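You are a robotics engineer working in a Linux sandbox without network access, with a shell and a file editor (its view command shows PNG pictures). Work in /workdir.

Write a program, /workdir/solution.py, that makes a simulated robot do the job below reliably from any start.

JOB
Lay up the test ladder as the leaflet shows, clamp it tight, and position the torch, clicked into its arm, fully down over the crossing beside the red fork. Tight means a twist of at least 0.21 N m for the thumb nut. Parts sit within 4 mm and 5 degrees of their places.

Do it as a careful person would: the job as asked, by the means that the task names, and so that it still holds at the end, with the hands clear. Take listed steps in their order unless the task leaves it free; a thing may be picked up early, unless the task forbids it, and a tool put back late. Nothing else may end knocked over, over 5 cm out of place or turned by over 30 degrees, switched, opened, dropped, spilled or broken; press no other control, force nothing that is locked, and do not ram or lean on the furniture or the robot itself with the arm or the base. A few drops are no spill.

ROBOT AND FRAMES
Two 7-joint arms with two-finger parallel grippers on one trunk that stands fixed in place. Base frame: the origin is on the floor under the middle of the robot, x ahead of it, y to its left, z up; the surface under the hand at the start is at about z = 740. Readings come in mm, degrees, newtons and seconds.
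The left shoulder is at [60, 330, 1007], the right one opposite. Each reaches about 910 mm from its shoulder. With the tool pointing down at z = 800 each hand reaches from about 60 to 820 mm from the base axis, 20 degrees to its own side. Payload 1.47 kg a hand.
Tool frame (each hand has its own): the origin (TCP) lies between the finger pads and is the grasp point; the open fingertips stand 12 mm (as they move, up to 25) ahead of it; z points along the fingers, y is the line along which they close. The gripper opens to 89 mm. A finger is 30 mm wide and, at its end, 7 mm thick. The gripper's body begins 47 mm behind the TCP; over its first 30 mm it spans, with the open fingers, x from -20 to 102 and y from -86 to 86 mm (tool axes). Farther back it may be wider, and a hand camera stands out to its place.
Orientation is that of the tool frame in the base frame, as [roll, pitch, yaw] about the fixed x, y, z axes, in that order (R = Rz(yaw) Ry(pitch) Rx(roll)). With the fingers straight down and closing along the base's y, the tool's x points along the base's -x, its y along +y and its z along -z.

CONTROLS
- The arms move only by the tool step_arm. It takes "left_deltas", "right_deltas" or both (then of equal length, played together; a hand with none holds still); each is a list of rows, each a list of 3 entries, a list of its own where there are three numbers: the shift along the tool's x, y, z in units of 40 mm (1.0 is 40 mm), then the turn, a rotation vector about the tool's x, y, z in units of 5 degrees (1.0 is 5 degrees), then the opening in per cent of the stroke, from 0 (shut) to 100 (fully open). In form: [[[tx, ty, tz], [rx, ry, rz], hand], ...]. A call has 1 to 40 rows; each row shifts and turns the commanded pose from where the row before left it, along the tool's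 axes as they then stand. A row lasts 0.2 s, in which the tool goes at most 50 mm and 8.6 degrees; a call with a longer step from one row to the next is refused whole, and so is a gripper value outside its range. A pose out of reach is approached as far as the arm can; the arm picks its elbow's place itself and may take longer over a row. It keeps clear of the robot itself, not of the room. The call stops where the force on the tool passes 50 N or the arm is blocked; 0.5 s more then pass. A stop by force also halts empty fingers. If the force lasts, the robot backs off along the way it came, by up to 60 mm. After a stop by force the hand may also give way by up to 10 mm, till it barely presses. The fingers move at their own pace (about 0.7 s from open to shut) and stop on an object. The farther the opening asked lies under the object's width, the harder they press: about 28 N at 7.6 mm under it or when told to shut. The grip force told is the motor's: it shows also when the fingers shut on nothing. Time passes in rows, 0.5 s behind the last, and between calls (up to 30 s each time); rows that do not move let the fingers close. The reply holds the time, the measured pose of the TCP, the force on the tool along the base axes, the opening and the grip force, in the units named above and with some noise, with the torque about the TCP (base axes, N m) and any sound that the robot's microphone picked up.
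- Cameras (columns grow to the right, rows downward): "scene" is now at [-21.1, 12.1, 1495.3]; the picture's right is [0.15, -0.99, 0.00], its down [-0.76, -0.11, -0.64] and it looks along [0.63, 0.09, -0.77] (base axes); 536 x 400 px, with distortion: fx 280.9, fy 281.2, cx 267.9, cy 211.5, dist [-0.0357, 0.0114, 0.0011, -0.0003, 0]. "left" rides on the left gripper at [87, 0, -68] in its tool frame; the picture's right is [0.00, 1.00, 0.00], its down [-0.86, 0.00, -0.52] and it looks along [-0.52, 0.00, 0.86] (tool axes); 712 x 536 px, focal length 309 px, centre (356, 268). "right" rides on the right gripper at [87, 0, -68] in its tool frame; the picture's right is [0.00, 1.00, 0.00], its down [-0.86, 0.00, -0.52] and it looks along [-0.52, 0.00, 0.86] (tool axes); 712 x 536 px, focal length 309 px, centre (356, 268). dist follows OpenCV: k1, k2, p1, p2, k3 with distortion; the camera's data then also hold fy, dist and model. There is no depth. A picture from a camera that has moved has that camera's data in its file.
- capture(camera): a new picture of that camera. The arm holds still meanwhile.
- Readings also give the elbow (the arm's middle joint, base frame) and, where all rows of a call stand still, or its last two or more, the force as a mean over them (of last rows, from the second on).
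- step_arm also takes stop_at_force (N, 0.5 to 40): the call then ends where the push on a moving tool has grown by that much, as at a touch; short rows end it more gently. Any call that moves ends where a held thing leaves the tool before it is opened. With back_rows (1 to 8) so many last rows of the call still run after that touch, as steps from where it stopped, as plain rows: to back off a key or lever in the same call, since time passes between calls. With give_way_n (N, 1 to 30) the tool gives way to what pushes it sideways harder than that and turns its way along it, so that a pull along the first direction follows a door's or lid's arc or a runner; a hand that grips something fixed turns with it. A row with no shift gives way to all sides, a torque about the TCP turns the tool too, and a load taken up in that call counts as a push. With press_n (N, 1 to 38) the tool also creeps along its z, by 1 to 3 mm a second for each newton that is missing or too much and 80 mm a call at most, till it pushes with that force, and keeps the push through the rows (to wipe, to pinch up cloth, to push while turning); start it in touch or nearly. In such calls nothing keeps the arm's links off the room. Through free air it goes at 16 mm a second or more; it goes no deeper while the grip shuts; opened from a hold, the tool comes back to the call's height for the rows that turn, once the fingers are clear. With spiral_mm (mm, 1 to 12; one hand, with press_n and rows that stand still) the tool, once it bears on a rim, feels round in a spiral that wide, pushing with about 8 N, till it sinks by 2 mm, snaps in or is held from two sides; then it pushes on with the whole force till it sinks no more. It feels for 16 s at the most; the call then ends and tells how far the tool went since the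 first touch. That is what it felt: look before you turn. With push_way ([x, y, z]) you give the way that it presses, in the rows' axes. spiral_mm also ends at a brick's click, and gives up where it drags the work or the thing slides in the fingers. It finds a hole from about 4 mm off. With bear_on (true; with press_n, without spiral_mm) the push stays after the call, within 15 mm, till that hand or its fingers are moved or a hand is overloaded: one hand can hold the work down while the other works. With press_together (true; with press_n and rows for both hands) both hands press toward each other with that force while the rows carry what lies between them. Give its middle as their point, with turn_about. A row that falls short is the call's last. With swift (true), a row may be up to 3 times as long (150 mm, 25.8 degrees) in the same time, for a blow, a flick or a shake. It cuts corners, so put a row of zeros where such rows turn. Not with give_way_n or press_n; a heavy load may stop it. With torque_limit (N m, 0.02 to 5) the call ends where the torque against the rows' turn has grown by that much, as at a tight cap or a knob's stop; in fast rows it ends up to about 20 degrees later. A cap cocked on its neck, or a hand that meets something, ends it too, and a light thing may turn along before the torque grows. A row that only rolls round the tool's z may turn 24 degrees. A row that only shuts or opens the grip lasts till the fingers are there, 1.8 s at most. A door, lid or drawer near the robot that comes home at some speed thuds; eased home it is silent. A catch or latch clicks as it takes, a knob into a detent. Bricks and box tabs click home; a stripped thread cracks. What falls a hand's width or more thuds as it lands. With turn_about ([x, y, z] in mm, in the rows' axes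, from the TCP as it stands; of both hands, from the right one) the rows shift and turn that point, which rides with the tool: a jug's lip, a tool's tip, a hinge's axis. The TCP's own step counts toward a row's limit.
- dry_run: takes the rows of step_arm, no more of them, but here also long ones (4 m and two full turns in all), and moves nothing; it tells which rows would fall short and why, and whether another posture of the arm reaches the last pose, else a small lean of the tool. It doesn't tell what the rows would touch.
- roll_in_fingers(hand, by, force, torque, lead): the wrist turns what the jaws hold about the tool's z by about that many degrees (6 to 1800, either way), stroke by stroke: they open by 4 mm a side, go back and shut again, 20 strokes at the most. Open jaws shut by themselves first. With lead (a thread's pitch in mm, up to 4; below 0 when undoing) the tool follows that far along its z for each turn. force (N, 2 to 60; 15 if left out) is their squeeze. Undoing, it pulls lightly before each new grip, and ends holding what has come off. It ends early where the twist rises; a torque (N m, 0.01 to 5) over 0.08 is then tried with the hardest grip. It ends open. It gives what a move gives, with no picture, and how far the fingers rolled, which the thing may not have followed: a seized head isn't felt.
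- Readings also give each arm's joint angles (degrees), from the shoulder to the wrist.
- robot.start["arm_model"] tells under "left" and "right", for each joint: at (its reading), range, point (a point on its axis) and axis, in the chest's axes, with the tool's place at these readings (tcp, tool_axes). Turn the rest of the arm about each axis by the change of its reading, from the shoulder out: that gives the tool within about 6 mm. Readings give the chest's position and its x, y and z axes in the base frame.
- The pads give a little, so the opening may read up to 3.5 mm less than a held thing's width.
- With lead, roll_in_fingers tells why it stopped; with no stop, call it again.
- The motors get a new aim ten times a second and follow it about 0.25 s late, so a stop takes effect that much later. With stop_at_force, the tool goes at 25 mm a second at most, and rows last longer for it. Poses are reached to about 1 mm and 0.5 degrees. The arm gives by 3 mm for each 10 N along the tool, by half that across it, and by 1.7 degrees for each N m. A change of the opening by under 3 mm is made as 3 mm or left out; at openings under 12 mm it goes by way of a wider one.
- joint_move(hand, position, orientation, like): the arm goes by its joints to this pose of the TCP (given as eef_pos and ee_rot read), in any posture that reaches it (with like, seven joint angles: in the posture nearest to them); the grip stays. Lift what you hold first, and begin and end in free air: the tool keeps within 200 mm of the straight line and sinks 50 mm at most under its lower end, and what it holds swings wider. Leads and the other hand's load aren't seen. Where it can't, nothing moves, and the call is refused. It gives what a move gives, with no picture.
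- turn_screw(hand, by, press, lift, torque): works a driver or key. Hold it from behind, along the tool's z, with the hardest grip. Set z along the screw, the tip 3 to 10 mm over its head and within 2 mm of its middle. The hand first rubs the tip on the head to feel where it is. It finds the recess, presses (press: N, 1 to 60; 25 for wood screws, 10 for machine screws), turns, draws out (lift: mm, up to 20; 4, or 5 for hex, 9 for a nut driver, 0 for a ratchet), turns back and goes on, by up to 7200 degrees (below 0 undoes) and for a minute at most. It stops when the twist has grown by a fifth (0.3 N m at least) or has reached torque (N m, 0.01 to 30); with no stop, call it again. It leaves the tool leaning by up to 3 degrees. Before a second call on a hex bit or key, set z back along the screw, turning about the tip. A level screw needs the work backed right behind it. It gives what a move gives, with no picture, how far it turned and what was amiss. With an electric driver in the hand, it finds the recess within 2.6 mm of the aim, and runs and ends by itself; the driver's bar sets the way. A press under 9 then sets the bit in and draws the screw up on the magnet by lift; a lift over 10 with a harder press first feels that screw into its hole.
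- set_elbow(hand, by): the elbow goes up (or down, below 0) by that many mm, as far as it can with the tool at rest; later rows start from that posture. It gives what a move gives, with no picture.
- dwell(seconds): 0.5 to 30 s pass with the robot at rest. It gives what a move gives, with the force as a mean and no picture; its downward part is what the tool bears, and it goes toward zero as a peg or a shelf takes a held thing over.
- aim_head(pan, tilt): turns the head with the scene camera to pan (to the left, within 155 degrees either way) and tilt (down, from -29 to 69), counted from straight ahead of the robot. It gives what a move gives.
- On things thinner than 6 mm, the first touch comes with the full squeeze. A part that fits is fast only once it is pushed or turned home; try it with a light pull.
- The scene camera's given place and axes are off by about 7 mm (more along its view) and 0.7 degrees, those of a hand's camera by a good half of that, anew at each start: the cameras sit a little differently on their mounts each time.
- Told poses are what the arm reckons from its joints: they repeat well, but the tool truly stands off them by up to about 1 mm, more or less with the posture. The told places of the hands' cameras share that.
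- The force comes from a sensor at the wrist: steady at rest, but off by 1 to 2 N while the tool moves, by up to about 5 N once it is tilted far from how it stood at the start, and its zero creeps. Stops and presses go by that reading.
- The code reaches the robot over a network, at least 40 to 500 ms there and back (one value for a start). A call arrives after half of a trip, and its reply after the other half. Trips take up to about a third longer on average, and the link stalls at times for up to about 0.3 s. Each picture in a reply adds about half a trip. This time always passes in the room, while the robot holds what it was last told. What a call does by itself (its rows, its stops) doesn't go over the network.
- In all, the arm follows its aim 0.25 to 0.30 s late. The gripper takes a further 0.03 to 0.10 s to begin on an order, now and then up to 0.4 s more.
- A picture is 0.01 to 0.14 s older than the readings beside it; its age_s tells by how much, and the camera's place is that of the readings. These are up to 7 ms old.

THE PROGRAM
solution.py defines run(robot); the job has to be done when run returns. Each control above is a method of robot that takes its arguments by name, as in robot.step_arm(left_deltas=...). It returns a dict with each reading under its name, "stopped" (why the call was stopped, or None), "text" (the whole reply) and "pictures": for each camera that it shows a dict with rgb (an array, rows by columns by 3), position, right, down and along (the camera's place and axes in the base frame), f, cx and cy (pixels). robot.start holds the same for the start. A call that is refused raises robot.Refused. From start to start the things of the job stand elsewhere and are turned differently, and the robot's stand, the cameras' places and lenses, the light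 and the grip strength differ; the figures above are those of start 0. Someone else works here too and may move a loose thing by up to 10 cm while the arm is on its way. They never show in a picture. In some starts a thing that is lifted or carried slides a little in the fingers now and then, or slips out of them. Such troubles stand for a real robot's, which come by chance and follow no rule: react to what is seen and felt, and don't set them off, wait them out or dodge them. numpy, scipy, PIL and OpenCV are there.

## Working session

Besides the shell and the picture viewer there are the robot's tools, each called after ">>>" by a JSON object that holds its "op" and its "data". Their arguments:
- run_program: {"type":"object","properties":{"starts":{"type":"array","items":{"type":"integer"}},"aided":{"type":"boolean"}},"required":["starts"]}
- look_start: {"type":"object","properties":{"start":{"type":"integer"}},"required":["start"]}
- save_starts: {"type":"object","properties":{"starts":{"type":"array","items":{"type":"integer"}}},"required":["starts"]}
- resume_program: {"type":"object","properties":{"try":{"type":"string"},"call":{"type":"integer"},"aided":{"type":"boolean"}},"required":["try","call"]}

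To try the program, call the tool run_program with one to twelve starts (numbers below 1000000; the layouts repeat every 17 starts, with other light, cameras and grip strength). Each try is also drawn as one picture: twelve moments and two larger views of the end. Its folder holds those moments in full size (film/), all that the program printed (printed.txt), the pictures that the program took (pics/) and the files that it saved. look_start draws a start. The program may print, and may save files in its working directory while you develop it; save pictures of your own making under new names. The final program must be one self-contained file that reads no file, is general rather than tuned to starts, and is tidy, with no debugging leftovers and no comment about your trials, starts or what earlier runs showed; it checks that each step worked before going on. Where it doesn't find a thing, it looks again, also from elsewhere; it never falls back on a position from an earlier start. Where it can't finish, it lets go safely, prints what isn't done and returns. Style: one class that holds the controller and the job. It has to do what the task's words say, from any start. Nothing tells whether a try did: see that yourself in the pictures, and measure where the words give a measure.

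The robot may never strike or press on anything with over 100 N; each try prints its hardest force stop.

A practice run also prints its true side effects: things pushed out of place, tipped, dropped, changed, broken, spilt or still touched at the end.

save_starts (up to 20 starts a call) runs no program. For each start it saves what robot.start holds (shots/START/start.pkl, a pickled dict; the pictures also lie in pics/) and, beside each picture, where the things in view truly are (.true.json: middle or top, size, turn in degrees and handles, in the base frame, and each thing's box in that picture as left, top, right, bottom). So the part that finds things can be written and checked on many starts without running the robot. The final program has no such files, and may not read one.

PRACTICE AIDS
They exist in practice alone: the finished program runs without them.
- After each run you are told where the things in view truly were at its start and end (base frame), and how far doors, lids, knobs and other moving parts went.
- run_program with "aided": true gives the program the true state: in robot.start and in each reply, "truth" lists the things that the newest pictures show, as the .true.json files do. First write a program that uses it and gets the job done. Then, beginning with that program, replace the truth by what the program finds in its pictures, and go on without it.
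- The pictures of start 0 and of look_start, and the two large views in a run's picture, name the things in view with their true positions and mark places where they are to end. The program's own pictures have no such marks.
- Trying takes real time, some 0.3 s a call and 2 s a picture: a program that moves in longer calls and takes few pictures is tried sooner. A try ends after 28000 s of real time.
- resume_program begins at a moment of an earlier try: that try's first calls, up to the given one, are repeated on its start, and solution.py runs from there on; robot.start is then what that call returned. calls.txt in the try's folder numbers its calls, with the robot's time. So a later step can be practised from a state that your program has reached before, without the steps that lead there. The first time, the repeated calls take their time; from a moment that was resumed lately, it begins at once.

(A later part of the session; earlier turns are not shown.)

```bash
cd /workdir; cat src/h_handle.py src/i_job.py
```

```text
    # ------------------------------------------------------------ handling

    def holds(self, hand, width):
        return width - 4.5 < self.gap(hand) < width + 2.5

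    def let_go(self, hand, gap):
        """Open the fingers and draw them back."""
        self.load = None
        self.set_gap(hand, gap)
        self.feel(hand, raised(1.5, self.aim(hand)) @ shift(0, 0, -HOVER), 10)
        self.settle(hand)

    def hover(self, hand, stance):
        self.gaps[hand] = stance.gap
        self.travel(hand, raised(1.5, stance.tool) @ shift(0, 0, -HOVER), stance.tool)

    def grip(self, hand, stance, width):
        """Go in from hovering and shut the fingers on something of this width."""
        if self.feel(hand, stance.tool) < 3.5:
            self.set_gap(hand, 0)
        if self.gaps[hand] or not self.holds(hand, width):
            self.failures.append((hand, stance.tool))
            self.let_go(hand, stance.gap)
            raise RuntimeError("a grip missed")

    def approach(self, plan):
        """Measure the part from close by and hover over it; returns the plan made anew, or None."""
        hand, part, seat = plan.hand, plan.part, plan.part.seat
        views = [self.look_across(hand, part, plan.pick.tool)]
        self.hover(hand, plan.pick)
        if not self.confirm(part, views + [self.look(hand)]) or part.seat is not seat:
            return None
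        plan = self.plan(part, plan.goal, plan.final, [hand], plan.own and self.improvise(part, [hand]))
        if plan:
            ends = [raised(stance.lift, stance.tool) for stance in (plan.pick, plan.put)]
            if not self.route(hand, *ends, part.kind.width, self.world(part), Record(kind=part.kind, held=plan.held)):
                self.failures += [(hand, plan.pick.tool), (hand, plan.put.tool)]
                raise RuntimeError(f"there is no clear way for a {part.kind.name}")
            self.hover(hand, plan.pick)
        return plan

    def take(self, plan):
        hand, part = plan.hand, plan.part
        self.grip(hand, plan.pick, part.kind.width)
        held = plan.held.copy()
        held[[0, 2], 3] = apply(np.linalg.inv(self.pose(hand)), part.pose[:3, 3])[[0, 2]]
        self.forget(part)
        self.load = Record(part=part, kind=part.kind, held=held, plan=plan, returned=False)
        if self.feel(hand, raised(plan.pick.lift, self.aim(hand)), 15) > 4:
            self.failures.append((hand, plan.pick.tool))
            raise RuntimeError(f"a {part.kind.name} is stuck")

    def set_down(self, hand, stance, pose):
        """Leave the load at this pose, and see where it has come to lie."""
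        part = self.load.part
        part.pose, part.seat = pose, seat_near(part.kind, pose, TOLERANCE)[0]
        self.parts.append(part)
        self.let_go(hand, stance.gap)
        self.check(hand, part)

    def ease_in(self, hand, kind, tool):
        """Help a part that bears on the rim of its seat to find its way in; tells how far over the tool's goal it is."""
        if kind in (PIN, NUT):
            self.spiral(hand)
        else:
            axis, force = (X, 5) if kind is TORCH else ((tool @ self.load.held)[:3, 2], 9)
            for lengthwise, sideways in ((0, 0), (4, 0), (-4, 0), (0, 4), (0, -4), (8, 0), (-8, 0), (12, 0), (-12, 0)):
                goal = shift(*lengthwise * axis + sideways * np.cross(Z, axis)) @ tool
                self.move(hand, raised(4, self.aim(hand)), raised(self.aim(hand)[2, 3] - tool[2, 3] + 4, goal))
                if self.feel(hand, raised(-1, goal), force) < 1 + kind.leeway:
                    break
        return self.pose(hand)[2, 3] - tool[2, 3]

    def deliver(self, plan):
        """Bring the load to its goal."""
        hand, kind = plan.hand, plan.part.kind
        tool = plan.put.tool @ plan.held @ np.linalg.inv(self.load.held)
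        self.travel(hand, raised(plan.put.lift, tool), plan.put.tool)
        height = self.feel(hand, raised(-1, tool)) - 1
        if plan.final and height > kind.leeway:
            height = self.ease_in(hand, kind, tool)
        if plan.final and height > kind.leeway + 1:
            self.failures.append((hand, plan.put.tool))
            self.feel(hand, raised(plan.put.lift, self.aim(hand)), 15)
            raise RuntimeError(f"a {kind.name} would not go into its seat")
        if plan.final and kind is TORCH:
            self.click_in(hand)
            self.set_down(hand, plan.put, raised(TORCH_UP - RING_UP, ring_pose(*self.setting, self.sunk)))
        else:
            self.set_down(hand, plan.put, plan.goal)

    def carry_out(self, plan):
        plan = self.approach(plan)
        if plan:
            self.take(plan)
            self.deliver(plan)

    def check(self, hand, part):
        """Measure a part that the hand has just left."""
        self.confirm(part, [self.look(hand), self.look_across(hand, part, self.pose(hand) @ shift(0, 0, HOVER))])

    def put_back(self):
        """After a setback, take the load back to where it lay, or else straight down; if it is gone, note where."""
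        load, hand, pick = self.load, self.load.plan.hand, self.load.plan.pick
        if not self.holds(hand, load.kind.width):
            self.clues.append((*apply(self.pose(hand), load.held[:3, 3])[:2], PLATE))
            self.inspected = None
            return self.let_go(hand, pick.gap)
        if not load.returned and np.linalg.norm((self.aim(hand) - pick.tool)[:2, 3]) > 5:
            load.returned = True
            self.travel(hand, raised(pick.lift, pick.tool), pick.tool)
        lowest = apply(self.aim(hand) @ load.held, load.kind.points)[:, 2].min()
        self.feel(hand, raised(BENCH - lowest - 1, self.aim(hand)), 7)
        self.set_down(hand, pick, self.pose(hand) @ load.held)

    # ------------------------------------------------------------ making room

    def work_on(self, parts, planner):
        """Carry out what the planner finds for these parts. Failing that, look for them anew, and then make room."""
        def plucking():
            return first_of(map(self.plan_pluck, parts))

        plan, doubted, self.doubted = planner(), self.doubted, False
        if not (plan or doubted):
            self.doubted = True
            for part in parts:
                self.lose(part)
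            return
        plan = (plan or self.plan_neighbour(parts, planner) or self.swing_aside(planner)
                or plucking() or self.swing_aside(plucking))
        if not (plan or any(map(self.nudge, parts))):
            raise RuntimeError(f"a {parts[0].kind.name} cannot be moved")
        if plan:
            self.carry_out(plan)

    def plan_neighbour(self, parts, planner):
        """A way to set aside a loose part without which the planner would find a way for these, or None."""
        near = bundle([solid for part in parts for solid in placed(part.pose, part.kind.solids)])
        for other in self.parts:
            origin = other.pose
            if other.seat is None and -4 < clearance(apply(origin, other.kind.points), near, 90) < 90:
                other.pose = raised(-500, origin)
                helps, other.pose = planner(), origin
                plan = helps and self.plan_aside(other)
                if plan:
                    return plan
        return None

    def swing_aside(self, planner):
        """Set the stand so that the planner finds a way, and return that; None if no setting helps."""
        before = self.setting
        for setting in SPARE_SETTINGS:
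            self.note_stand(setting, self.sunk)
            helps = planner()
            self.note_stand(before, self.sunk)
            if helps:
                self.set_stand(setting, 4)
                return planner()
        return None

    def nudge(self, part):
        """Pull a part that cannot be gripped into the open; False if there is no way to."""
        plan = not self.can_take(part, 8) and self.plan_nudge(part)
        if not plan:
            return False
        hand = plan.hand
        self.hover(hand, plan)
        self.failures.append((hand, plan.tool))
        self.lose(part)
        if self.feel(hand, raised(-5, plan.tool), 3) < 10:
            here = self.aim(hand)
            self.play(hand, self.path(hand, here, [shift(*plan.way) @ here], 4.0), press_n=4, push_way=self.down(hand))
        self.aims[hand] = self.told_pose(hand)
        self.feel(hand, raised(4, self.aim(hand)), 10)
        self.let_go(hand, 0)
        return True

    # ------------------------------------------------------------ clamping

    def tighten(self, nut):
        """Screw down a nut that sits on its stud."""
        world, best = self.world(nut), None
        pose = shift(*nut.seat[:2, 3], nut.pose[2, 3])
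        for hand, spin in product(self.hands, SPINS):
            tool = pose @ spin @ NUT.grips[0]
            strokes = np.array([raised(height, tool) @ turn(Z, angle) for height, angle in product((0, HOVER), range(-60, 61, 15))])
            cost = (60 * self.posture(hand, strokes).strain.max() + 5 * (hand in self.parked)
                    - min(self.rooms(hand, strokes, apply(shift(0, 0, -12), self.hand_points(NUT.gaps[0])), world)))
            if not best or cost < best.cost:
                best = Record(cost=cost, hand=hand, tool=tool, gap=NUT.gaps[0])
        hand, stopped = best.hand, None
        self.hover(hand, best)
        self.grip(hand, best, NUT.width)
        while not stopped and self.pose(hand)[2, 3] > best.tool[2, 3] - 11:
            stopped = self.call("roll_in_fingers", hand=hand, by=1800, lead=THREAD_PITCH, torque=NUT_TORQUE)
        self.aims[hand] = self.told_pose(hand)
        nut.pose = raised(self.pose(hand)[2, 3] - best.tool[2, 3], pose)
        self.let_go(hand, NUT.gaps[0])
        self.check(hand, nut)
        if "twist" not in (stopped or "") or nut.seat is None or nut.pose[2, 3] > nut.seat[2, 3] + 3:
            raise RuntimeError("a nut did not come tight")
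        self.tight.append(nut.seat)

    # ------------------------------------------------------------ the torch and its stand

    def note_stand(self, setting, sunk):
        self.setting, self.sunk = setting, float(np.clip(sunk, 0, CARRIAGE_TRAVEL))
        self.stand = stand_solids(*setting, self.sunk)

    def ring_offset(self, setting):
        """How far the ring is from where this setting would bring it."""
        return np.linalg.norm((ring_pose(*setting) - ring_pose(*self.setting))[:3, 3])

    def drag(self, setting, torch=None):
        """Swing the mast and slide the boom, by the ring or by the torch in it, which is pressed home if need be."""
        width, height = (TORCH.width, 46) if torch else (RING_WIDTH, -12)
        before, best, points = self.setting, None, self.hand_points(width + 17)
        count = int(max(abs(setting - before) / (3, 6))) + 2
        rings = np.array([ring_pose(*between, self.sunk) for between in np.linspace(before, setting, count)])
        worlds = []
        for end in (setting, before):
            self.note_stand(end, self.sunk)
            worlds.append(self.world(torch))
        for hand, flip, lean in product(self.hands, (0, 180), both_ways(15, 30)):
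            tools = rings @ shift(0, 0, height) @ turn(Y, 180 + lean) @ turn(Z, flip) @ shift(0, 0, 6 - fingertip(width))
            arm = self.posture(hand, np.concatenate([tools, tools @ shift(0, 0, -HOVER)]))
            room = min(min(self.rooms(hand, tool, points, world)) for tool, world in zip(tools[[-1, 0], None], worlds))
            cost = 60 * arm.strain.max() + 0.3 * abs(lean) + 99 * (room < 2 or np.ptp(arm.roll) > 180)
            cost += self.taboo(hand, tools[0])
            if not best or cost < best.cost:
                best = Record(cost=cost, hand=hand, tool=tools[0], tools=tools, gap=width + 17)
        hand = best.hand
        self.hover(hand, best)
        self.grip(hand, best, width)
        stopped = self.play(hand, np.array([*best.tools[1:], best.tools[-1]]))
        if torch and not (self.clicked and self.sunk > CARRIAGE_TRAVEL - 2):
            self.press_home(hand)
        self.steer(hand, best.tools[-1])
        self.note_stand(stand_setting((self.pose(hand) @ np.linalg.inv(best.tool) @ rings[0])[:3, 3]), self.sunk)
        if torch:
            torch.pose = raised(TORCH_UP - RING_UP, ring_pose(*self.setting, self.sunk))
        self.let_go(hand, best.gap)
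        if torch:
            self.check(hand, torch)
        if stopped:
            raise RuntimeError(f"the stand would not move: {stopped}")

    def set_stand(self, setting, within=1.5):
        """Bring the empty ring to this setting."""
        for _ in range(5):
            place = [ring_pose(*self.setting, self.sunk)[:3, 3]]
            views = self.survey(place)
            if not (self.measure_ring(views) or self.measure_ring(self.survey(place, views))):
                raise RuntimeError("the torch ring was not found")
            if self.ring_offset(setting) < within:
                return
            self.drag(setting)
        raise RuntimeError("the stand could not be set")

    def click_in(self, hand):
        """Click the torch into the ring in which it stands, and lower it over the crossing."""
        here = self.pose(hand)
        self.press_home(hand)
        self.steer(hand, shift(*CROSSING - ring_pose(*self.setting)[:3, 3]) @ here)
        self.note_stand(stand_setting((ring_pose(*self.setting) + self.pose(hand) - here)[:3, 3]), self.sunk)

    def press_home(self, hand):
        """Press on the torch till the carriage is at its stop, and harder if it hasn't clicked yet."""
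        for force in (17, 25, 33):
            self.feel(hand, raised(-70, self.aim(hand)), force)
            if self.clicked:
                break
        self.note_stand(self.setting, CARRIAGE_TRAVEL)

    # ------------------------------------------------------------ the job

    def take_stock(self):
        """Find the jig, calibrate the cameras on it, and find the stand and the parts."""
        for hand in HANDS:
            self.raise_elbow(hand)
        self.find_jig()
        views = self.survey(SURVEY_PLACES, self.calibrate_hands())
        self.measure_ring(views)
        self.find_leaflet(views)
        self.detect(views)
        self.begun = True

    def advance(self, kind):
        """Make one move toward seating the parts of this kind. What lies in the ladder's way goes first."""
        astray = self.astray(kind)
        loose = [part for part in self.parts if part.kind is kind and part.seat is None and (kind is PIN or not astray)]
        if astray or loose:
            self.work_on(astray or loose, lambda: self.next_plan(kind, astray, loose))
        else:
            self.search_bench(kind)

    def torch(self):
        return next((part for part in self.parts if part.kind is TORCH), None)

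    def torch_is_set(self):
        """Whether the torch was heard to click and is seen fully down over the crossing."""
        torch = self.torch()
        if not (torch and self.clicked):
            return False
        offset = torch.pose[:3, 3] - (*CROSSING[:2], TORCH_UP - CARRIAGE_TRAVEL)
        return np.linalg.norm(offset[:2]) < 2 and offset[2] < 3

    def mount_torch(self):
        """Make one move toward setting the torch."""
        torch, setting = self.torch(), stand_setting(CROSSING)
        if not torch:
            return self.search_bench(TORCH)
        if in_ring(torch):
            self.note_stand(stand_setting(torch.pose[:3, 3]), TORCH_UP - torch.pose[2, 3])
            return self.drag(setting, torch)
        self.clicked = False
        self.set_stand(setting)
        goal = ring_pose(*self.setting, self.sunk)
        self.work_on([torch], lambda: self.plan(torch, goal, True) or self.plan_aside(torch, [goal]))

    def slack_nuts(self):
        return [part for part in self.parts if part.kind is NUT and not any(part.seat is seat for seat in self.tight)]

    def undone(self):
        """What the job still needs, in words."""
        needs = [f"{len(self.free_seats(kind))} x {kind.name} not in place" for kind, _ in LAYERS if self.free_seats(kind)]
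        return needs + ["nuts not tight"] * (len(self.tight) < 2) + ["torch not set"] * (not self.torch_is_set())

    def step(self):
        """Do the next thing that the job needs."""
        kind = next((kind for kind, _ in LAYERS if self.free_seats(kind)), None)
        if not self.begun:
            self.take_stock()
        elif self.load:
            self.put_back()
        elif self.clues:
            self.search_near()
        elif (kind or self.slack_nuts()) and self.ring_offset(HOME_SETTING) > 20:
            self.set_stand(HOME_SETTING, 10)
        elif kind in (STRAP, NUT) and self.inspected is not kind:
            self.inspect()
            self.inspected = kind
        elif kind:
            self.advance(kind)
        elif self.slack_nuts():
            self.tighten(self.slack_nuts()[0])
        else:
            self.mount_torch()

    def attempt(self, action, *arguments):
        """Do something; False after a setback."""
        try:
            action(*arguments)
            return True
        except (RuntimeError, self.robot.Refused) as trouble:
            print("Setback:", trouble)
            self.aims = {hand: self.told_pose(hand) for hand in HANDS}
            return False

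    def run(self):
        steps, setbacks = MOST_STEPS, MOST_SETBACKS
        while self.undone() and steps and setbacks:
            steps, setbacks = steps - 1, setbacks - (not self.attempt(self.step))
        for _ in range(3):
            if self.load:
                self.attempt(self.put_back)
        for hand in HANDS:
            self.attempt(self.park, hand)
        print("Not done: " + "; ".join(self.undone()) if self.undone() else "The job is done.")


def run(robot):
    LadderJob(robot).run()
```

```bash
cd /workdir; cat an.py; cat pl.py; python3 an.py 028_start1 2>&1 | cut -c1-260 | head -150
```

```text
"""Anomalies of runs: an.py RUN..."""
import sys,re,glob
for run in sys.argv[1:]:
  for d in sorted(glob.glob(f'runs/{run}*/log.txt'),key=lambda f:int(re.search(r'start(\d+)',f).group(1))):
    L=open(d).read().split('\n'); print('==',d.split('/')[1],L[-2][:60]); last=''; prev=None; first=True
    for l in L:
        l=re.sub(r'\.0\b','',l).replace(', ',',').replace('true-own','T'); l=re.sub(r' t=\d+ cpu=\d+','',l)
        if l.startswith(' '): continue
        if ' PLAN ' in l: last=l; continue
        bad=any(w in l for w in('SETBACK','IMPROVISE','NUDGE','nudged','thud')) or 'Error' in l[:30] or 'NOT CONF' in l or 'EASED' in l or ('detect' in l and (not first or 'missing {}' not in l))
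        if 'detect' in l and first: l=l[:22]+l[l.index('missing'):]; first=False
        m=re.search(r'T \[(.*?)\] tilt (\d+)',l)
        if m and (max(abs(float(x)) for x in m.group(1).split(','))>3.2): bad=True
        m=re.search(r'sc ([\d.]+)',l)
        if m and float(m.group(1))<.58: bad=True
        if bad:
            key=re.sub(r'[\d.\-]+','',l)
            if key==prev and 'SETBACK' in l: continue
            prev=key
            if last: print('  ',last[:130].replace('PLAN ','')); last=''
            print('     ',l.replace('RuntimeError: ','! ')[:135])
import sys,re
for l in open(f'runs/{sys.argv[1]}/log.txt'):
    m=re.match(r'\[(\d+)',l)
    if m and int(sys.argv[2])<=int(m.group(1))<=int(sys.argv[3]) and 'STEP' not in l and not('as much as' in l and 'heard: None' in l):
        print(re.sub(r' t=\d+ cpu=\d+','',re.sub(r'\.0\b','',l.rstrip())).replace(', ',',').replace('true-own','T')[:int(sys.argv[4]) if len(sys.argv)>4 else 150])
== 028_start1 [1419 t=2448 cpu=208] END ['torch[20.0, -96.0, 861.0]z[0.0, 
   [83] pin[-170,-88,763]z[0,-0,1]->[-0,-115,767] l C15 [t24 g26 c6] [t24 g24 c5 d0]
      [87] SETBACK the left hand has no clear way < travel travel hover approach carry_out
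   [405] strap[-4,282,757]z[1,-0,-0]->[-16,0,787] l C11 [t0 g36 c3] [t0 g33 c1 d0]
      [443] NOT CONFIRMED short bar[-61,-1,767]z[0,-1,0]S sc 0.56 moved 10.4 [434,437,440,443] T [-6.9,-1.9,-2.7] tilt 0 yaw -90
      [449] detect 2 views: missing {'short bar': 1}
      [455] detect 4 views: missing {'short bar': 1}
   [479] rung[-16,0,780]z[1,-0,-0]S ASIDE->[-44,320,744] l C63 [t0 g22 c0] [t5 g18 c2 d0]
      [491] SETBACK a grip missed < grip take take carry_out carry_out
   [629] rung[-35,-130,778]z[0.96,-0.28,-0]S ASIDE->[148,540,744] l C90 [t30 g22 c8] [t0 g18 c2 d0]
      [663] detect 4 views: short bar[-60,-1,767]z[0,-1,0]S0.77 missing {}
   [828] strap[69,419,745]z[0.01,-1,-0]->[-16,0,787] r C12 [t0 g36 c0] [t0 g33 c12 d0]
      [862] NOT CONFIRMED short bar[-60,-1,767]z[0,-1,0]S sc 0.49 moved 0.9 [853,856,859,862] T [0.6,0.1,-0.6] tilt 0 yaw -90
      [868] detect 2 views: missing {'short bar': 1}
      [874] detect 4 views: missing {'short bar': 1}
   [918] rung[-16,1,780]z[1,0,-0]S ASIDE->[-76,320,744] l C67 [t0 g22 c0] [t5 g18 c3 d0]
      [930] SETBACK a grip missed < grip take take carry_out carry_out
   [1062] rung[-35,-129,778]z[0.96,-0.28,-0]S ASIDE->[148,540,744] l C89 [t30 g22 c8] [t0 g18 c1 d0]
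      [1097] detect 4 views: short bar[-60,-1,767]z[0,-1,-0]S0.70 missing {}
== 028_start11 [828 t=1730 cpu=438] END ['torch[20.0, -96.0, 861.0]z[0.0, 0
   [91] nut[-27,-69,769]z[0,-0,1] ASIDE->[-172,-60,748] r C53 [t0 g42 c0] [t0 g39 c0 d0]
      [103] SETBACK a grip missed < grip take take carry_out carry_out
   [103] nut[-27,-69,769]z[-0,0,1] ASIDE->[-172,-60,748] r C53 [t0 g42 c1] [t0 g39 c0 d0]
      [109] NOT CONFIRMED nut[-27,-69,769]z[-0,0,1] sc 0.03 moved 0 [106,109] T [20.5,76.7,-0.7] tilt 0 yaw 174
      [116] detect 2 views: nut[-7,8,768]z[0,0,1]0.95 missing {}
   [244] long bar[57,452,747]z[-1,-0.1,0]->[29,0,767] l C26 [t0 g28 c2] [t0 g19 c24 d0]
      [250] confirm long bar[50,451,747]z[-1,-0.08,-0] sc 0.95 moved 7.5 [247,250] T [6.7,1.2,0.3] tilt 0 yaw -174
      [258] in hand T [-0.3,6.7,0.6] tilt 0 yaw -90 gap 14.4 x [0.01,1,0]
      [266] EASED 1.3828603175135186
   [495] nut[-171,-100,749]z[0,0,1]->[-46,163,808] l C3 [t0 g42 c3] [t0 g39 c0 d0]
      [525] detect 2 views: nut[118,-215,754]z[0.65,0.08,0.76]0.60 missing {}
   [549] nut[118,-215,754]z[0.65,0.08,0.76]->[-46,-163,808] r C80 [t30 g35 c39] [t45 g39 c17 d0]
      [585] detect 2 views: nut[118,-215,753]z[0.63,0.06,0.77]0.60 missing {}
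      [585] IMPROVISE nut[118,-215,753]z[0.63,0.06,0.77] False
      [585] IMPROVISE nut[118,-215,753]z[0.63,0.06,0.77] False
      [585] IMPROVISE nut[118,-215,753]z[0.63,0.06,0.77] True
      [606] IMPROVISE nut[118,-215,753]z[0.63,0.06,0.77] False
      [606] NUDGE? nut[118,-215,753]z[0.63,0.06,0.77]
      [606] nudged False
      [606] SETBACK a nut cannot be moved < work_on advance step step logged
      [633] detect 2 views: nut[118,-215,752]z[0.68,0.05,0.73]0.59 missing {}
      [633] IMPROVISE nut[118,-215,752]z[0.68,0.05,0.73] False
      [633] IMPROVISE nut[118,-215,752]z[0.68,0.05,0.73] False
      [633] IMPROVISE nut[118,-215,752]z[0.68,0.05,0.73] True
      [654] IMPROVISE nut[118,-215,752]z[0.68,0.05,0.73] True
   [654] nut[118,-215,752]z[0.68,0.05,0.73] ASIDE->[-172,60,748] r C114 [t31 g42 c39] [t46 g39 c14 d0]
      [661] IMPROVISE nut[118,-216,754]z[0.7,0.07,0.71] True
      [676] confirm nut[-172,58,751]z[0.13,0.08,0.99] sc 0.78 moved 5.3 [673,676] T [0.9,0.8,-3.3] tilt 0 yaw 15
   [698] nut[-172,58,751]z[0.13,0.08,0.99]->[-46,-163,808] r C4 [t2 g42 c1] [t8 g39 c2 d0]
      [719] NOT CONFIRMED nut[-46,-163,808]z[0,0,1]S sc 0.75 moved 5.2 [716,719] T [0.4,0.2,-1.2] tilt 0 yaw -11
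      [725] detect 2 views: nut[-48,-163,810]z[0.2,0.07,0.98]0.72 missing {}
== 028_start13 [684 t=1552 cpu=142] END ['torch[21.0, -96.0, 861.0]z[0.0, -
   [90] pin[-160,50,763]z[0,-0,1]->[-0,115,767] r C9 [t12 g26 c2] [t12 g24 c5 d0]
      [108] EASED 0.1880511559986644
   [184] long bar[-3,400,759]z[1,-0,0]->[29,0,767] l C33 [t0 g28 c1] [t0 g19 c24 d0]
      [206] EASED -0.1062571492477673
   [440] nut[229,-200,749]z[0,-0,1]->[-46,163,808] l C12 [t16 g42 c5] [t16 g39 c5 d0]
      [470] detect 2 views: nut[129,-224,752]z[-0.25,-0.21,0.94]0.69 missing {}
   [589] torch[209,15,756]z[0.65,-0.76,-0.02] ASIDE->[148,-440,754] r C121 [t21 g44 c32] [t18 g44 c4 d0]
      [596] confirm torch[210,17,753]z[0.64,-0.77,0.01] sc 0.51 moved 6.1 [593,596] 
   [604] torch[210,17,753]z[0.64,-0.77,0.01] ASIDE->[-60,320,754] l C101 [t21 g37 c15] [t19 g44 c9 d0]
      [610] NOT CONFIRMED torch[210,17,753]z[0.64,-0.77,0.01] sc 0.49 moved 7 [607,610] T [-0.3,-0.6,1.1] tilt 92 yaw 40
      [616] detect 2 views: torch[210,14,755]z[0.65,-0.76,-0.01]0.65 missing {}
== 028_start14 [699 t=1579 cpu=133] END ['torch[21.0, -96.0, 861.0]z[-0.0, 
   [93] nut[34,-40,769]z[0,0,1] ASIDE->[-172,-140,748] l C81 [t0 g35 c12] [t0 g39 c7 d0]
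      [100] NOT CONFIRMED nut[34,-40,769]z[0,0,1] sc 0.53 moved 0.8 [97,100] T [-38.7,63.1,-1.3] tilt 0 yaw -160
      [106] detect 2 views: nut[-6,23,768]z[0,0,1]0.93 missing {}
   [234] short bar[-54,313,759]z[-1,-0.01,-0]->[-61,0,767] l C40 [t0 g28 c2] [t0 g19 c25 d0]
      [251] in hand T [-0.4,1.2,-10.9] tilt 11 yaw -89 gap 14.4 x [0.12,0.99,-0.01]
      [258] confirm short bar[-61,-2,766]z[0,-1,0]S sc 0.76 moved 2 [255,258] T [-0.1,3.3,0.6] tilt 0 yaw -89
   [394] rung[-173,-412,756]z[0.23,0.97,0]->[-35,-129,778] r C6 [t10 g22 c2] [t10 g18 c3 d0]
      [429] confirm short bar[-61,-2,766]z[0,-1,0]S sc 9.00 moved 0 [420,423,426,429] T [-0.1,3.3,0.6] tilt 0 yaw -89
   [429] strap[-4,283,757]z[1,0.01,0]->[-16,0,787] l C3 [t0 g36 c2] [t0 g33 c1 d0]
      [446] in hand T [-0.2,-0.4,-5.2] tilt 1 yaw -90 gap 22.6 x [0,-1,-0]
      [470] SETBACK the left hand fell short of its goal < move ease_in ease_in deliver carry_out
      [472] SETBACK the left hand was stopped: stopped in row 6 (left hand): the held thing left the tool; the commanded pose is now the meas
      [480] detect 2 views: strap[-23,-1,795]z[0.03,-1,-0.09]0.75 missing {}
      [492] confirm short bar[-61,-2,766]z[0,-1,0]S sc 9.00 moved 0 [483,486,489,492] T [-0.1,3.3,0.6] tilt 0 yaw -89
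   [492] strap[-23,-1,795]z[0.03,-1,-0.09]->[-16,0,787] l C4 [t11 g36 c3] [t0 g33 c1 d0]
      [525] confirm short bar[-61,-2,766]z[0,-1,0]S sc 9.00 moved 0 [516,519,522,525] T [-0.1,3.3,0.6] tilt 0 yaw -89
== 028_start15 [695 t=1468 cpu=344] END ['torch[20.0, -95.0, 860.0]z[0.0, -
   [153] pin[99,-64,763]z[-0,-0,1]->[-0,-115,767] l C22 [t12 g26 c9] [t12 g24 c5 d0]
      [171] EASED 0.10004504659616487
   [177] pin[110,206,763]z[0,-0,1]->[-58,-101,767] l C1 [t0 g26 c1] [t0 g24 c1 d0]
      [204] detect 2 views: nut[49,26,778]z[-0.58,-0.2,-0.79]0.55 missing {}
      [204] IMPROVISE nut[49,26,778]z[-0.58,-0.2,-0.79] True
      [204] IMPROVISE nut[49,26,778]z[-0.58,-0.2,-0.79] True
      [204] IMPROVISE nut[49,26,778]z[-0.58,-0.2,-0.79] True
      [204] IMPROVISE nut[49,26,778]z[-0.58,-0.2,-0.79] True
      [204] NUDGE? nut[49,26,778]z[-0.58,-0.2,-0.79]
      [211] nudged True
      [217] detect 2 views: nut[48,25,775]z[-0.57,0.17,-0.8]0.80 missing {}
      [223] detect 2 views: nut[48,25,773]z[-0.55,0.24,-0.8]0.79 missing {}
      [223] IMPROVISE nut[48,25,773]z[-0.55,0.24,-0.8] True
      [223] IMPROVISE nut[48,25,773]z[-0.55,0.24,-0.8] True
      [223] IMPROVISE nut[48,25,773]z[-0.55,0.24,-0.8] True
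      [223] IMPROVISE nut[48,25,773]z[-0.55,0.24,-0.8] True
      [223] NUDGE? nut[48,25,773]z[-0.55,0.24,-0.8]
      [230] nudged True
      [236] detect 2 views: nut[39,25,769]z[-0,0,1]0.89 missing {}
   [320] rung[161,-333,744]z[0.32,0.95,0]->[-25,87,778] r C39 [t28 g22 c9] [t28 g18 c12 d0]
      [346] EASED 1.6373957377751367
   [478] strap[-3,306,757]z[1,0,-0]->[-16,0,787] l C10 [t0 g36 c1] [t0 g33 c0 d0]
      [508] EASED 1.4602045881605363
   [549] nut[-172,-121,749]z[0,-0,1]->[-46,-163,808] l C2 [t0 g42 c2] [t0 g39 c0 d0]
      [566] EASED -0.5821517486593848
== 028_start16 [2679 t=3399 cpu=519] END ['torch[141.0, -150.0, 837.0]z[-0.
   [195] long bar[12,445,749]z[-0.94,-0.34,0.04]->[29,0,767] l C34 [t12 g28 c4] [t0 g19 c22 d0]
      [209] SETBACK the left hand was stopped: stopped in row 10 (left hand): the held thing left the tool; the commanded pose is now the mea
      [217] detect 2 views: missing {'long bar': 1}
      [223] detect 4 views: long bar[68,398,756]z[0.79,-0.61,0.06]0.74 missing {}
   [245] short bar[-4,340,759]z[1,-0,-0]->[-61,0,767] l C38 [t9 g28 c3] [t9 g19 c24 d0]
      [253] NOT CONFIRMED short bar[-4,340,759]z[1,-0,-0] sc -0.00 moved 71.5 [249,253] T [79.1,-62.6,7.7] tilt 0 yaw 4
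      [261] detect 2 views: missing {'short bar': 1}
      [267] detect 4 views: short bar[-131,251,763]z[-0.97,-0.2,0.13]0.55 missing {}
   [267] short bar[-131,251,763]z[-0.97,-0.2,0.13] ASIDE->[-28,-560,747] l C134 [t53 g28 c26] [t21 g19 c12 d0]
      [273] NOT CONFIRMED short bar[-131,251,763]z[-0.97,-0.2,0.13] sc 0.00 moved 32 [270,273] T [158,24.3,-22.7] tilt 0 yaw 4
      [279] detect 2 views: missing {'short bar': 1}
      [285] detect 4 views: missing {'short bar': 1}
      [297] detect 4 views: missing {'short bar': 1}
      [349] detect 16 views: missing {'short bar': 1}
      [388] detect 12 views: missing {'short bar': 1}
      [425] detect 12 views: missing {'short bar': 1}
      [465] detect 12 views: missing {'short bar': 1}
      [504] detect 12 views: missing {'short bar': 1}
      [504] SETBACK a short bar was not found < search_bench advance step step logged
      [518] detect 4 views: missing {'short bar': 1}
      [570] detect 16 views: missing {'short bar': 1}
      [608] detect 12 views: missing {'short bar': 1}
      [645] detect 12 views: missing {'short bar': 1}
      [685] detect 12 views: missing {'short bar': 1}
      [724] detect 12 views: missing {'short bar': 1}
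      [724] SETBACK a short bar was not found < search_bench advance step step logged
      [737] detect 4 views: missing {'short bar': 1}
      [788] detect 16 views: missing {'short bar': 1}
      [826] detect 12 views: missing {'short bar': 1}
      [862] detect 12 views: missing {'short bar': 1}
      [902] detect 12 views: missing {'short bar': 1}
      [941] detect 12 views: missing {'short bar': 1}
      [941] SETBACK a short bar was not found < search_bench advance step step logged
      [954] detect 4 views: missing {'short bar': 1}
      [1004] detect 16 views: missing {'short bar': 1}
      [1042] detect 12 views: missing {'short bar': 1}
      [1078] detect 12 views: missing {'short bar': 1}
      [1119] detect 12 views: missing {'short bar': 1}
      [1158] detect 12 views: missing {'short bar': 1}
      [1158] SETBACK a short bar was not found < search_bench advance step step logged
      [1171] detect 4 views: missing {'short bar': 1}
      [1221] detect 16 views: missing {'short bar': 1}
      [1258] detect 12 views: missing {'short bar': 1}
```

```bash
cd /workdir; python3 pl.py 028_start1 80 95 220; echo; python3 pl.py 028_start1 440 510 200; cat tr.py; cat rp.py
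```

```text
[83] ring False [0,0] 0 [-43,-298]
[83] detect 26 views: torch[141,-150,837]z[0,0,1]0.86 strap[-4,282,757]z[1,-0,-0]0.94 long bar[-4,399,759]z[1,-0,0]0.93 short bar[-4,339,759]z[1,0,0]0.90 rung[-10,-408,756]z[0,-1,-0]1.02 rung[29,-404,756]z[0.02,1,-0]1.02
[83] PLAN pin[-170,-88,763]z[0,-0,1]->[-0,-115,767] l C15 [t24 g26 c6] [t24 g24 c5 d0]
[87] SETBACK the left hand has no clear way < travel travel hover approach carry_out
[87] PLAN pin[-170,-88,763]z[0,-0,1]->[-0,-115,767] l C14 [t24 g26 c6] [t24 g24 c5 d0]
[94] SETBACK the left hand has no clear way < travel travel hover approach carry_out
[94] PLAN pin[-170,-88,763]z[0,-0,1]->[-0,-115,767] l C19 [t24 g26 c5] [t24 g24 c10 d0]

[443] confirm pin[1,-114,768]z[-0,0,1]S sc 0.81 moved 1 [434,437,440,443] T [-0.6,-0.4,-1.7] tilt 0 yaw -86
[443] confirm pin[-58,-101,767]z[0,0,1]S sc 0.89 moved 0.4 [434,437,440,443] T [0.7,-0.1,-0.4] tilt 0 yaw 66
[443] confirm pin[-58,100,767]z[0,0,1]S sc 0.90 moved 0.6 [434,437,440,443] T [0.4,-0.1,-0.4] tilt 0 yaw 49
[443] confirm pin[1,116,767]z[-0,0,1]S sc 0.90 moved 0.4 [434,437,440,443] T [-0.6,-0.5,-0.4] tilt 0 yaw 17
[443] confirm long bar[29,-2,767]z[0,-1,0]S sc 0.97 moved 0.9 [434,437,440,443] T [-0.2,1.4,-0.6] tilt 0 yaw -90
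[443] lose short bar[-61,-1,767]z[0,-1,0]S
[443] NOT CONFIRMED short bar[-61,-1,767]z[0,-1,0]S sc 0.56 moved 10.4 [434,437,440,443] T [-6.9,-1.9,-2.7] tilt 0 yaw -90
[443] confirm rung[-35,-130,778]z[0.96,-0.28,-0]S sc 0.68 moved 0.8 [434,437,440,443] T [-0.3,1.1,-0.2] tilt 0 yaw 73
[443] confirm rung[-25,-87,780]z[0.98,-0.19,-0]S sc 0.75 moved 1.4 [434,437,440,443] T [0.5,-0,-1.9] tilt 0 yaw 79
[443] confirm rung[-18,-44,780]z[1,-0.1,-0]S sc 0.68 moved 0.9 [434,437,440,443] T [0.7,-0.2,-1.9] tilt 0 yaw 84
[443] confirm rung[-16,0,780]z[1,-0,-0]S sc 0.75 moved 1.4 [434,437,440,443] T [0.5,-1.1,-2.3] tilt 0 yaw 90
[443] confirm rung[-18,43,779]z[1,0.1,-0]S sc 0.67 moved 0.3 [434,437,440,443] T [0.5,-0.1,-0.9] tilt 0 yaw 96
[443] confirm rung[-24,86,779]z[0.98,0.19,0]S sc 0.74 moved 0.7 [434,437,440,443] T [0.5,0.3,-0.7] tilt 0 yaw 101
[443] confirm rung[-35,129,780]z[0.96,0.28,0]S sc 0.74 moved 1.8 [434,437,440,443] T [0.1,-0.4,-1.9] tilt 0 yaw 106
[443] confirm strap[-16,-1,787]z[-0,-1,0]S sc 0.80 moved 0.6 [434,437,440,443] T [-0.2,-0.2,0.2] tilt 0 yaw -90
[449] detect 2 views: missing {'short bar': 1}
[455] detect 4 views: missing {'short bar': 1}
[455] PLAN strap[-16,-1,787]z[-0,-1,0]S ASIDE->[68,420,745] l C70 [t0 g36 c1] [t0 g33 c3 d0]
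[464] confirm strap[-16,-1,787]z[0,-1,-0]S sc 0.87 moved 0.6 [461,464] T [-1.3,-0.6,-1.4] tilt 0 yaw -90
[469] took strap[-16,-1,787]z[0,-1,-0]S ASIDE->[68,420,745] l C8 [t0 g36 c0] [t0 g33 c4 d0] gap 22.6
[472] in hand T [-0.4,-0.4,-1.4] tilt 0 yaw -90 gap 22.6 x [-0,-1,0]
[479] confirm strap[69,419,745]z[0.01,-1,-0] sc 0.89 moved 2.7 [476,479] T [-0.4,-0.3,-1.2] tilt 0 yaw -90
[479] PLAN rung[-16,0,780]z[1,-0,-0]S ASIDE->[-44,320,744] l C63 [t0 g22 c0] [t5 g18 c2 d0]
[485] confirm rung[-16,-0,779]z[1,0,-0]S sc 0.89 moved 1.5 [482,485] T [-0.7,-0.9,-2] tilt 0 yaw 90
[491] SETBACK a grip missed < grip take take carry_out carry_out
[491] PLAN rung[-35,129,780]z[0.96,0.28,0]S ASIDE->[-44,320,744] l C61 [t0 g22 c0] [t5 g18 c2 d0]
[497] confirm rung[-35,130,779]z[0.96,0.28,-0]S sc 0.82 moved 0.9 [494,497] T [-0.5,-0.8,-2.1] tilt 0 yaw 106
[503] SETBACK a grip missed < grip take take carry_out carry_out
[503] PLAN rung[-25,-87,780]z[0.98,-0.19,-0]S ASIDE->[-44,320,744] l C74 [t18 g15 c9] [t15 g18 c4 d0]
[509] confirm rung[-26,-86,778]z[0.98,-0.19,-0]S sc 0.83 moved 2 [506,509] T [-0.5,-0.8,-1.1] tilt 0 yaw 79
import sys,re
for l in open(f'runs/{sys.argv[1]}/trace.txt'):
    if 'dry_run' in l: continue
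    n=int(l.split()[0])
    if len(sys.argv)>2 and not int(sys.argv[2])<=n<=int(sys.argv[3]): continue
    head=l[:l.index('}')+1]; rest=l[len(head):]
    b=re.findall(r'\[[^\[\]\(\)]*\]',rest); gap=re.search(r'\] ([\d.\-]+) \[',rest)
    print(head.replace("'",'').replace('_deltas','').replace('step_arm ',''),b[0],b[1],'F',b[2],gap.group(1) if gap else '',re.sub(r'\.\d','',b[3]),b[4] if len(sys.argv)>4 else '')
"""Replay of recorded runs."""
from devjob import *
import json, glob
from PIL import Image
np.set_printoptions(suppress=True,linewidth=200,precision=2)
_cache={}
def recs(run):
    if run not in _cache: _cache[run]=records(run)
    return _cache[run]
def job_at(run,n):
    rec=recs(run); J=LadderJob(Record(start=next(d for w,k,d in rec if w=='start')))
    restore(J,[d for w,k,d in rec if w=='state' and k<=n][-1]); J.begun=True; return J
def view_at(J,run,n):
    d=next(d for w,k,d in recs(run) if w=='view' and k==n)
    if run+'p' not in _cache: _cache[run+'p']=[(f,json.load(open(f))) for f in sorted(glob.glob(f'/workdir/runs/{run}/pics/*.json'),key=lambda f:int(os.path.basename(f).split('_')[0])) if '/000_' not in f]
    order=[k for w,k,e in recs(run) if w=='view'].index(n); cam=apply(d['tool'],CAMERA)
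    i=min(range(len(_cache[run+'p'])),key=lambda i:abs(i-order)+1000*(np.linalg.norm(_cache[run+'p'][i][1]['position']-cam)>12))
    f,pic=_cache[run+'p'][i]; pic=dict(pic); assert np.linalg.norm(pic['position']-cam)<12
    pic['rgb']=np.array(Image.open(f[:-4]+'png').convert('RGB'))
    v=make_view(pic); v.hand,v.gap,v.tool,v.truth,v.n,v.load=d['hand'],d['gap'],d['tool'],d['truth'],n,d['load']
    return J.prepare(v)
def truths(J,v):
    L=v.truth['things'] if isinstance(v.truth,dict) else (v.truth or [])
    return [dict(t,c=apply(np.linalg.inv(J.jig[v.hand]),np.array(t['centre'],float)),kind=TN.get(t['name'])) for t in L if 'centre' in t]
def overlay(v,solids,colour=None):
    im=np.ascontiguousarray(v.rgb[...,::-1])
    if colour:
        like,mute=likeness(v,colour); im=np.dstack([like]*3); m=cv2.resize(mute,like.shape[::-1],interpolation=0)>0; im[m]=im[m]//2+np.uint8([90,0,0])
    if solids:
        for q in project(v,outline(v,solids,5)[0])[0]: cv2.circle(im,tuple(np.round(q).astype(int).tolist()),1,(255,0,255),-1)
    return im
def near_view(J,run,n): return view_at(J,run,min((k for w,k,d in recs(run) if w=='view'),key=lambda k:abs(k-n)))
```

```bash
cd /workdir; python3 tr.py 028_start1 485 504 | cut -c1-220; echo;  python3 tr.py 028_start1 83 95 | cut -c1-220; grep -n "dry_run" runs/028_start1/trace.txt | sed -n 1,2p | cut -c1-300; grep -a "^8[3-9] \|^9[0-4] " runs/028_start1/trace.txt | grep dry_run | cut -c1-420
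```

```text
487 t=730.9 {left: 2} [378.5, -220.0, 849.4] [-179.9, 0.1, -179.9] F [0.8, -0.2, -0.4] 22.2 [49, 39, 14, 81, -10, 60, -114] 
488 t=734.0 {left: 12, stop_at_force: 4.5} [378.6, -220.5, 802.9] [-179.9, 0.1, -179.9] F [0.4, -0.4, -0.3] 22.2 [49, 43, 14, 83, -11, 54, -113] 
489 t=735.4 {left: 2} [379.7, -221.0, 806.5] [-179.7, 0.2, -179.9] F [1.4, 0.4, 4.7] 0.0 [49, 43, 14, 83, -11, 54, -113] 
490 t=737.0 {left: 2} [379.6, -221.0, 806.6] [-179.9, 0.1, -179.9] F [0.4, -0.4, -0.3] 21.8 [49, 43, 14, 82, -11, 55, -113] 
491 t=740.0 {left: 12, stop_at_force: 10} [379.0, -220.0, 849.4] [-179.9, 0.1, -179.9] F [0.7, -0.4, -0.3] 21.8 [48, 39, 15, 81, -11, 60, -113] 
493 t=742.6 {left: 6} [379.4, -37.6, 893.1] [173.4, 17.1, 159.4] F [0.7, -0.5, 0.0] 21.8 [39, 2, 14, 130, -25, 38, -127] 
496 t=745.1 {left: 8} [358.9, -90.7, 850.3] [179.9, 0.4, -163.6] F [1.0, -0.2, -0.6] 21.8 [40, 17, 15, 115, -6, 47, -104] 
499 t=746.7 {left: 2} [358.9, -90.6, 850.3] [179.9, 0.4, -163.6] F [1.0, -0.1, -0.5] 21.8 [40, 17, 15, 115, -6, 47, -104] 
500 t=749.7 {left: 12, stop_at_force: 4.5} [359.2, -90.7, 803.2] [179.8, 0.3, -163.2] F [0.8, -0.3, -0.5] 21.8 [43, 22, 11, 117, -7, 41, -103] 
501 t=751.2 {left: 2} [359.7, -91.7, 806.3] [180.0, 0.3, -163.2] F [0.7, -0.2, 4.6] 0.0 [43, 22, 12, 117, -7, 41, -103] 
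502 t=752.8 {left: 2} [359.7, -91.6, 806.4] [180.0, 0.3, -163.2] F [0.9, -0.4, -0.7] 21.8 [43, 22, 12, 117, -7, 41, -103] 
503 t=755.8 {left: 12, stop_at_force: 10} [359.1, -90.6, 850.2] [-179.9, 0.3, -163.2] F [0.9, -0.6, -0.7] 21.8 [42, 17, 13, 115, -5, 47, -104] 

85 t=144.6 {left: 16} [167.4, -229.1, 843.8] [167.1, 12.5, -1.3] F [0.3, 0.4, -0.3] 88.9 [71, 22, 3, 112, 22, 38, 57] 
92 t=146.9 {left: 2} [165.8, -229.7, 845.0] [167.1, 12.5, -1.3] F [0.4, 0.3, -0.5] 25.7 [71, 22, 3, 112, 22, 38, 58] 
2:2 dry_run {'left_deltas': 6} every row is in reach
4:5 dry_run {'left_deltas': 13} every row is in reach
84 dry_run {'left_deltas': 15} every row is in reach
87 dry_run {'left_deltas': 7} left hand would fall short: row 2, 3, 4, 5, 6, 7 (row 2: the arm would meet the other arm; short by 8.0 mm and 4.0 degrees; no clear posture reaches the last pose from here; it does with the tool turned by [-26.0, -13.0, -9.0] degrees about the base axes)
88 dry_run {'left_deltas': 7} left hand would fall short: row 2, 3, 4, 5, 6, 7 (row 2: the arm would meet the other arm; short by 4.0 mm and 2.0 degrees; no clear posture reaches the last pose from here; it does with the tool turned by [2.0, 29.0, -7.0] degrees about the base axes)
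89 dry_run {'left_deltas': 4} left hand would fall short: row 2, 3, 4 (row 2: the arm would meet the other arm; short by 5.0 mm and 3.0 degrees; no clear posture reaches the last pose from here; it does with the tool turned by [-27.0, -9.0, 8.0] degrees about the base axes)
90 dry_run {'left_deltas': 10} left hand would fall short: row 3, 4, 5, 6, 7, 8, 9, 10 (row 3: the arm would meet the other arm; short by 6.0 mm and 5.0 degrees; no clear posture reaches the last pose from here; it does with the tool turned by [7.0, 13.0, -4.0] degrees about the base axes)
91 dry_run {'left_deltas': 1} every row is in reach
94 dry_run {'left_deltas': 7} left hand would fall short: row 2, 3, 4, 5, 6, 7 (row 2: the arm would meet the other arm; short by 12.0 mm and 5.0 degrees; no clear posture reaches the last pose from here)
```

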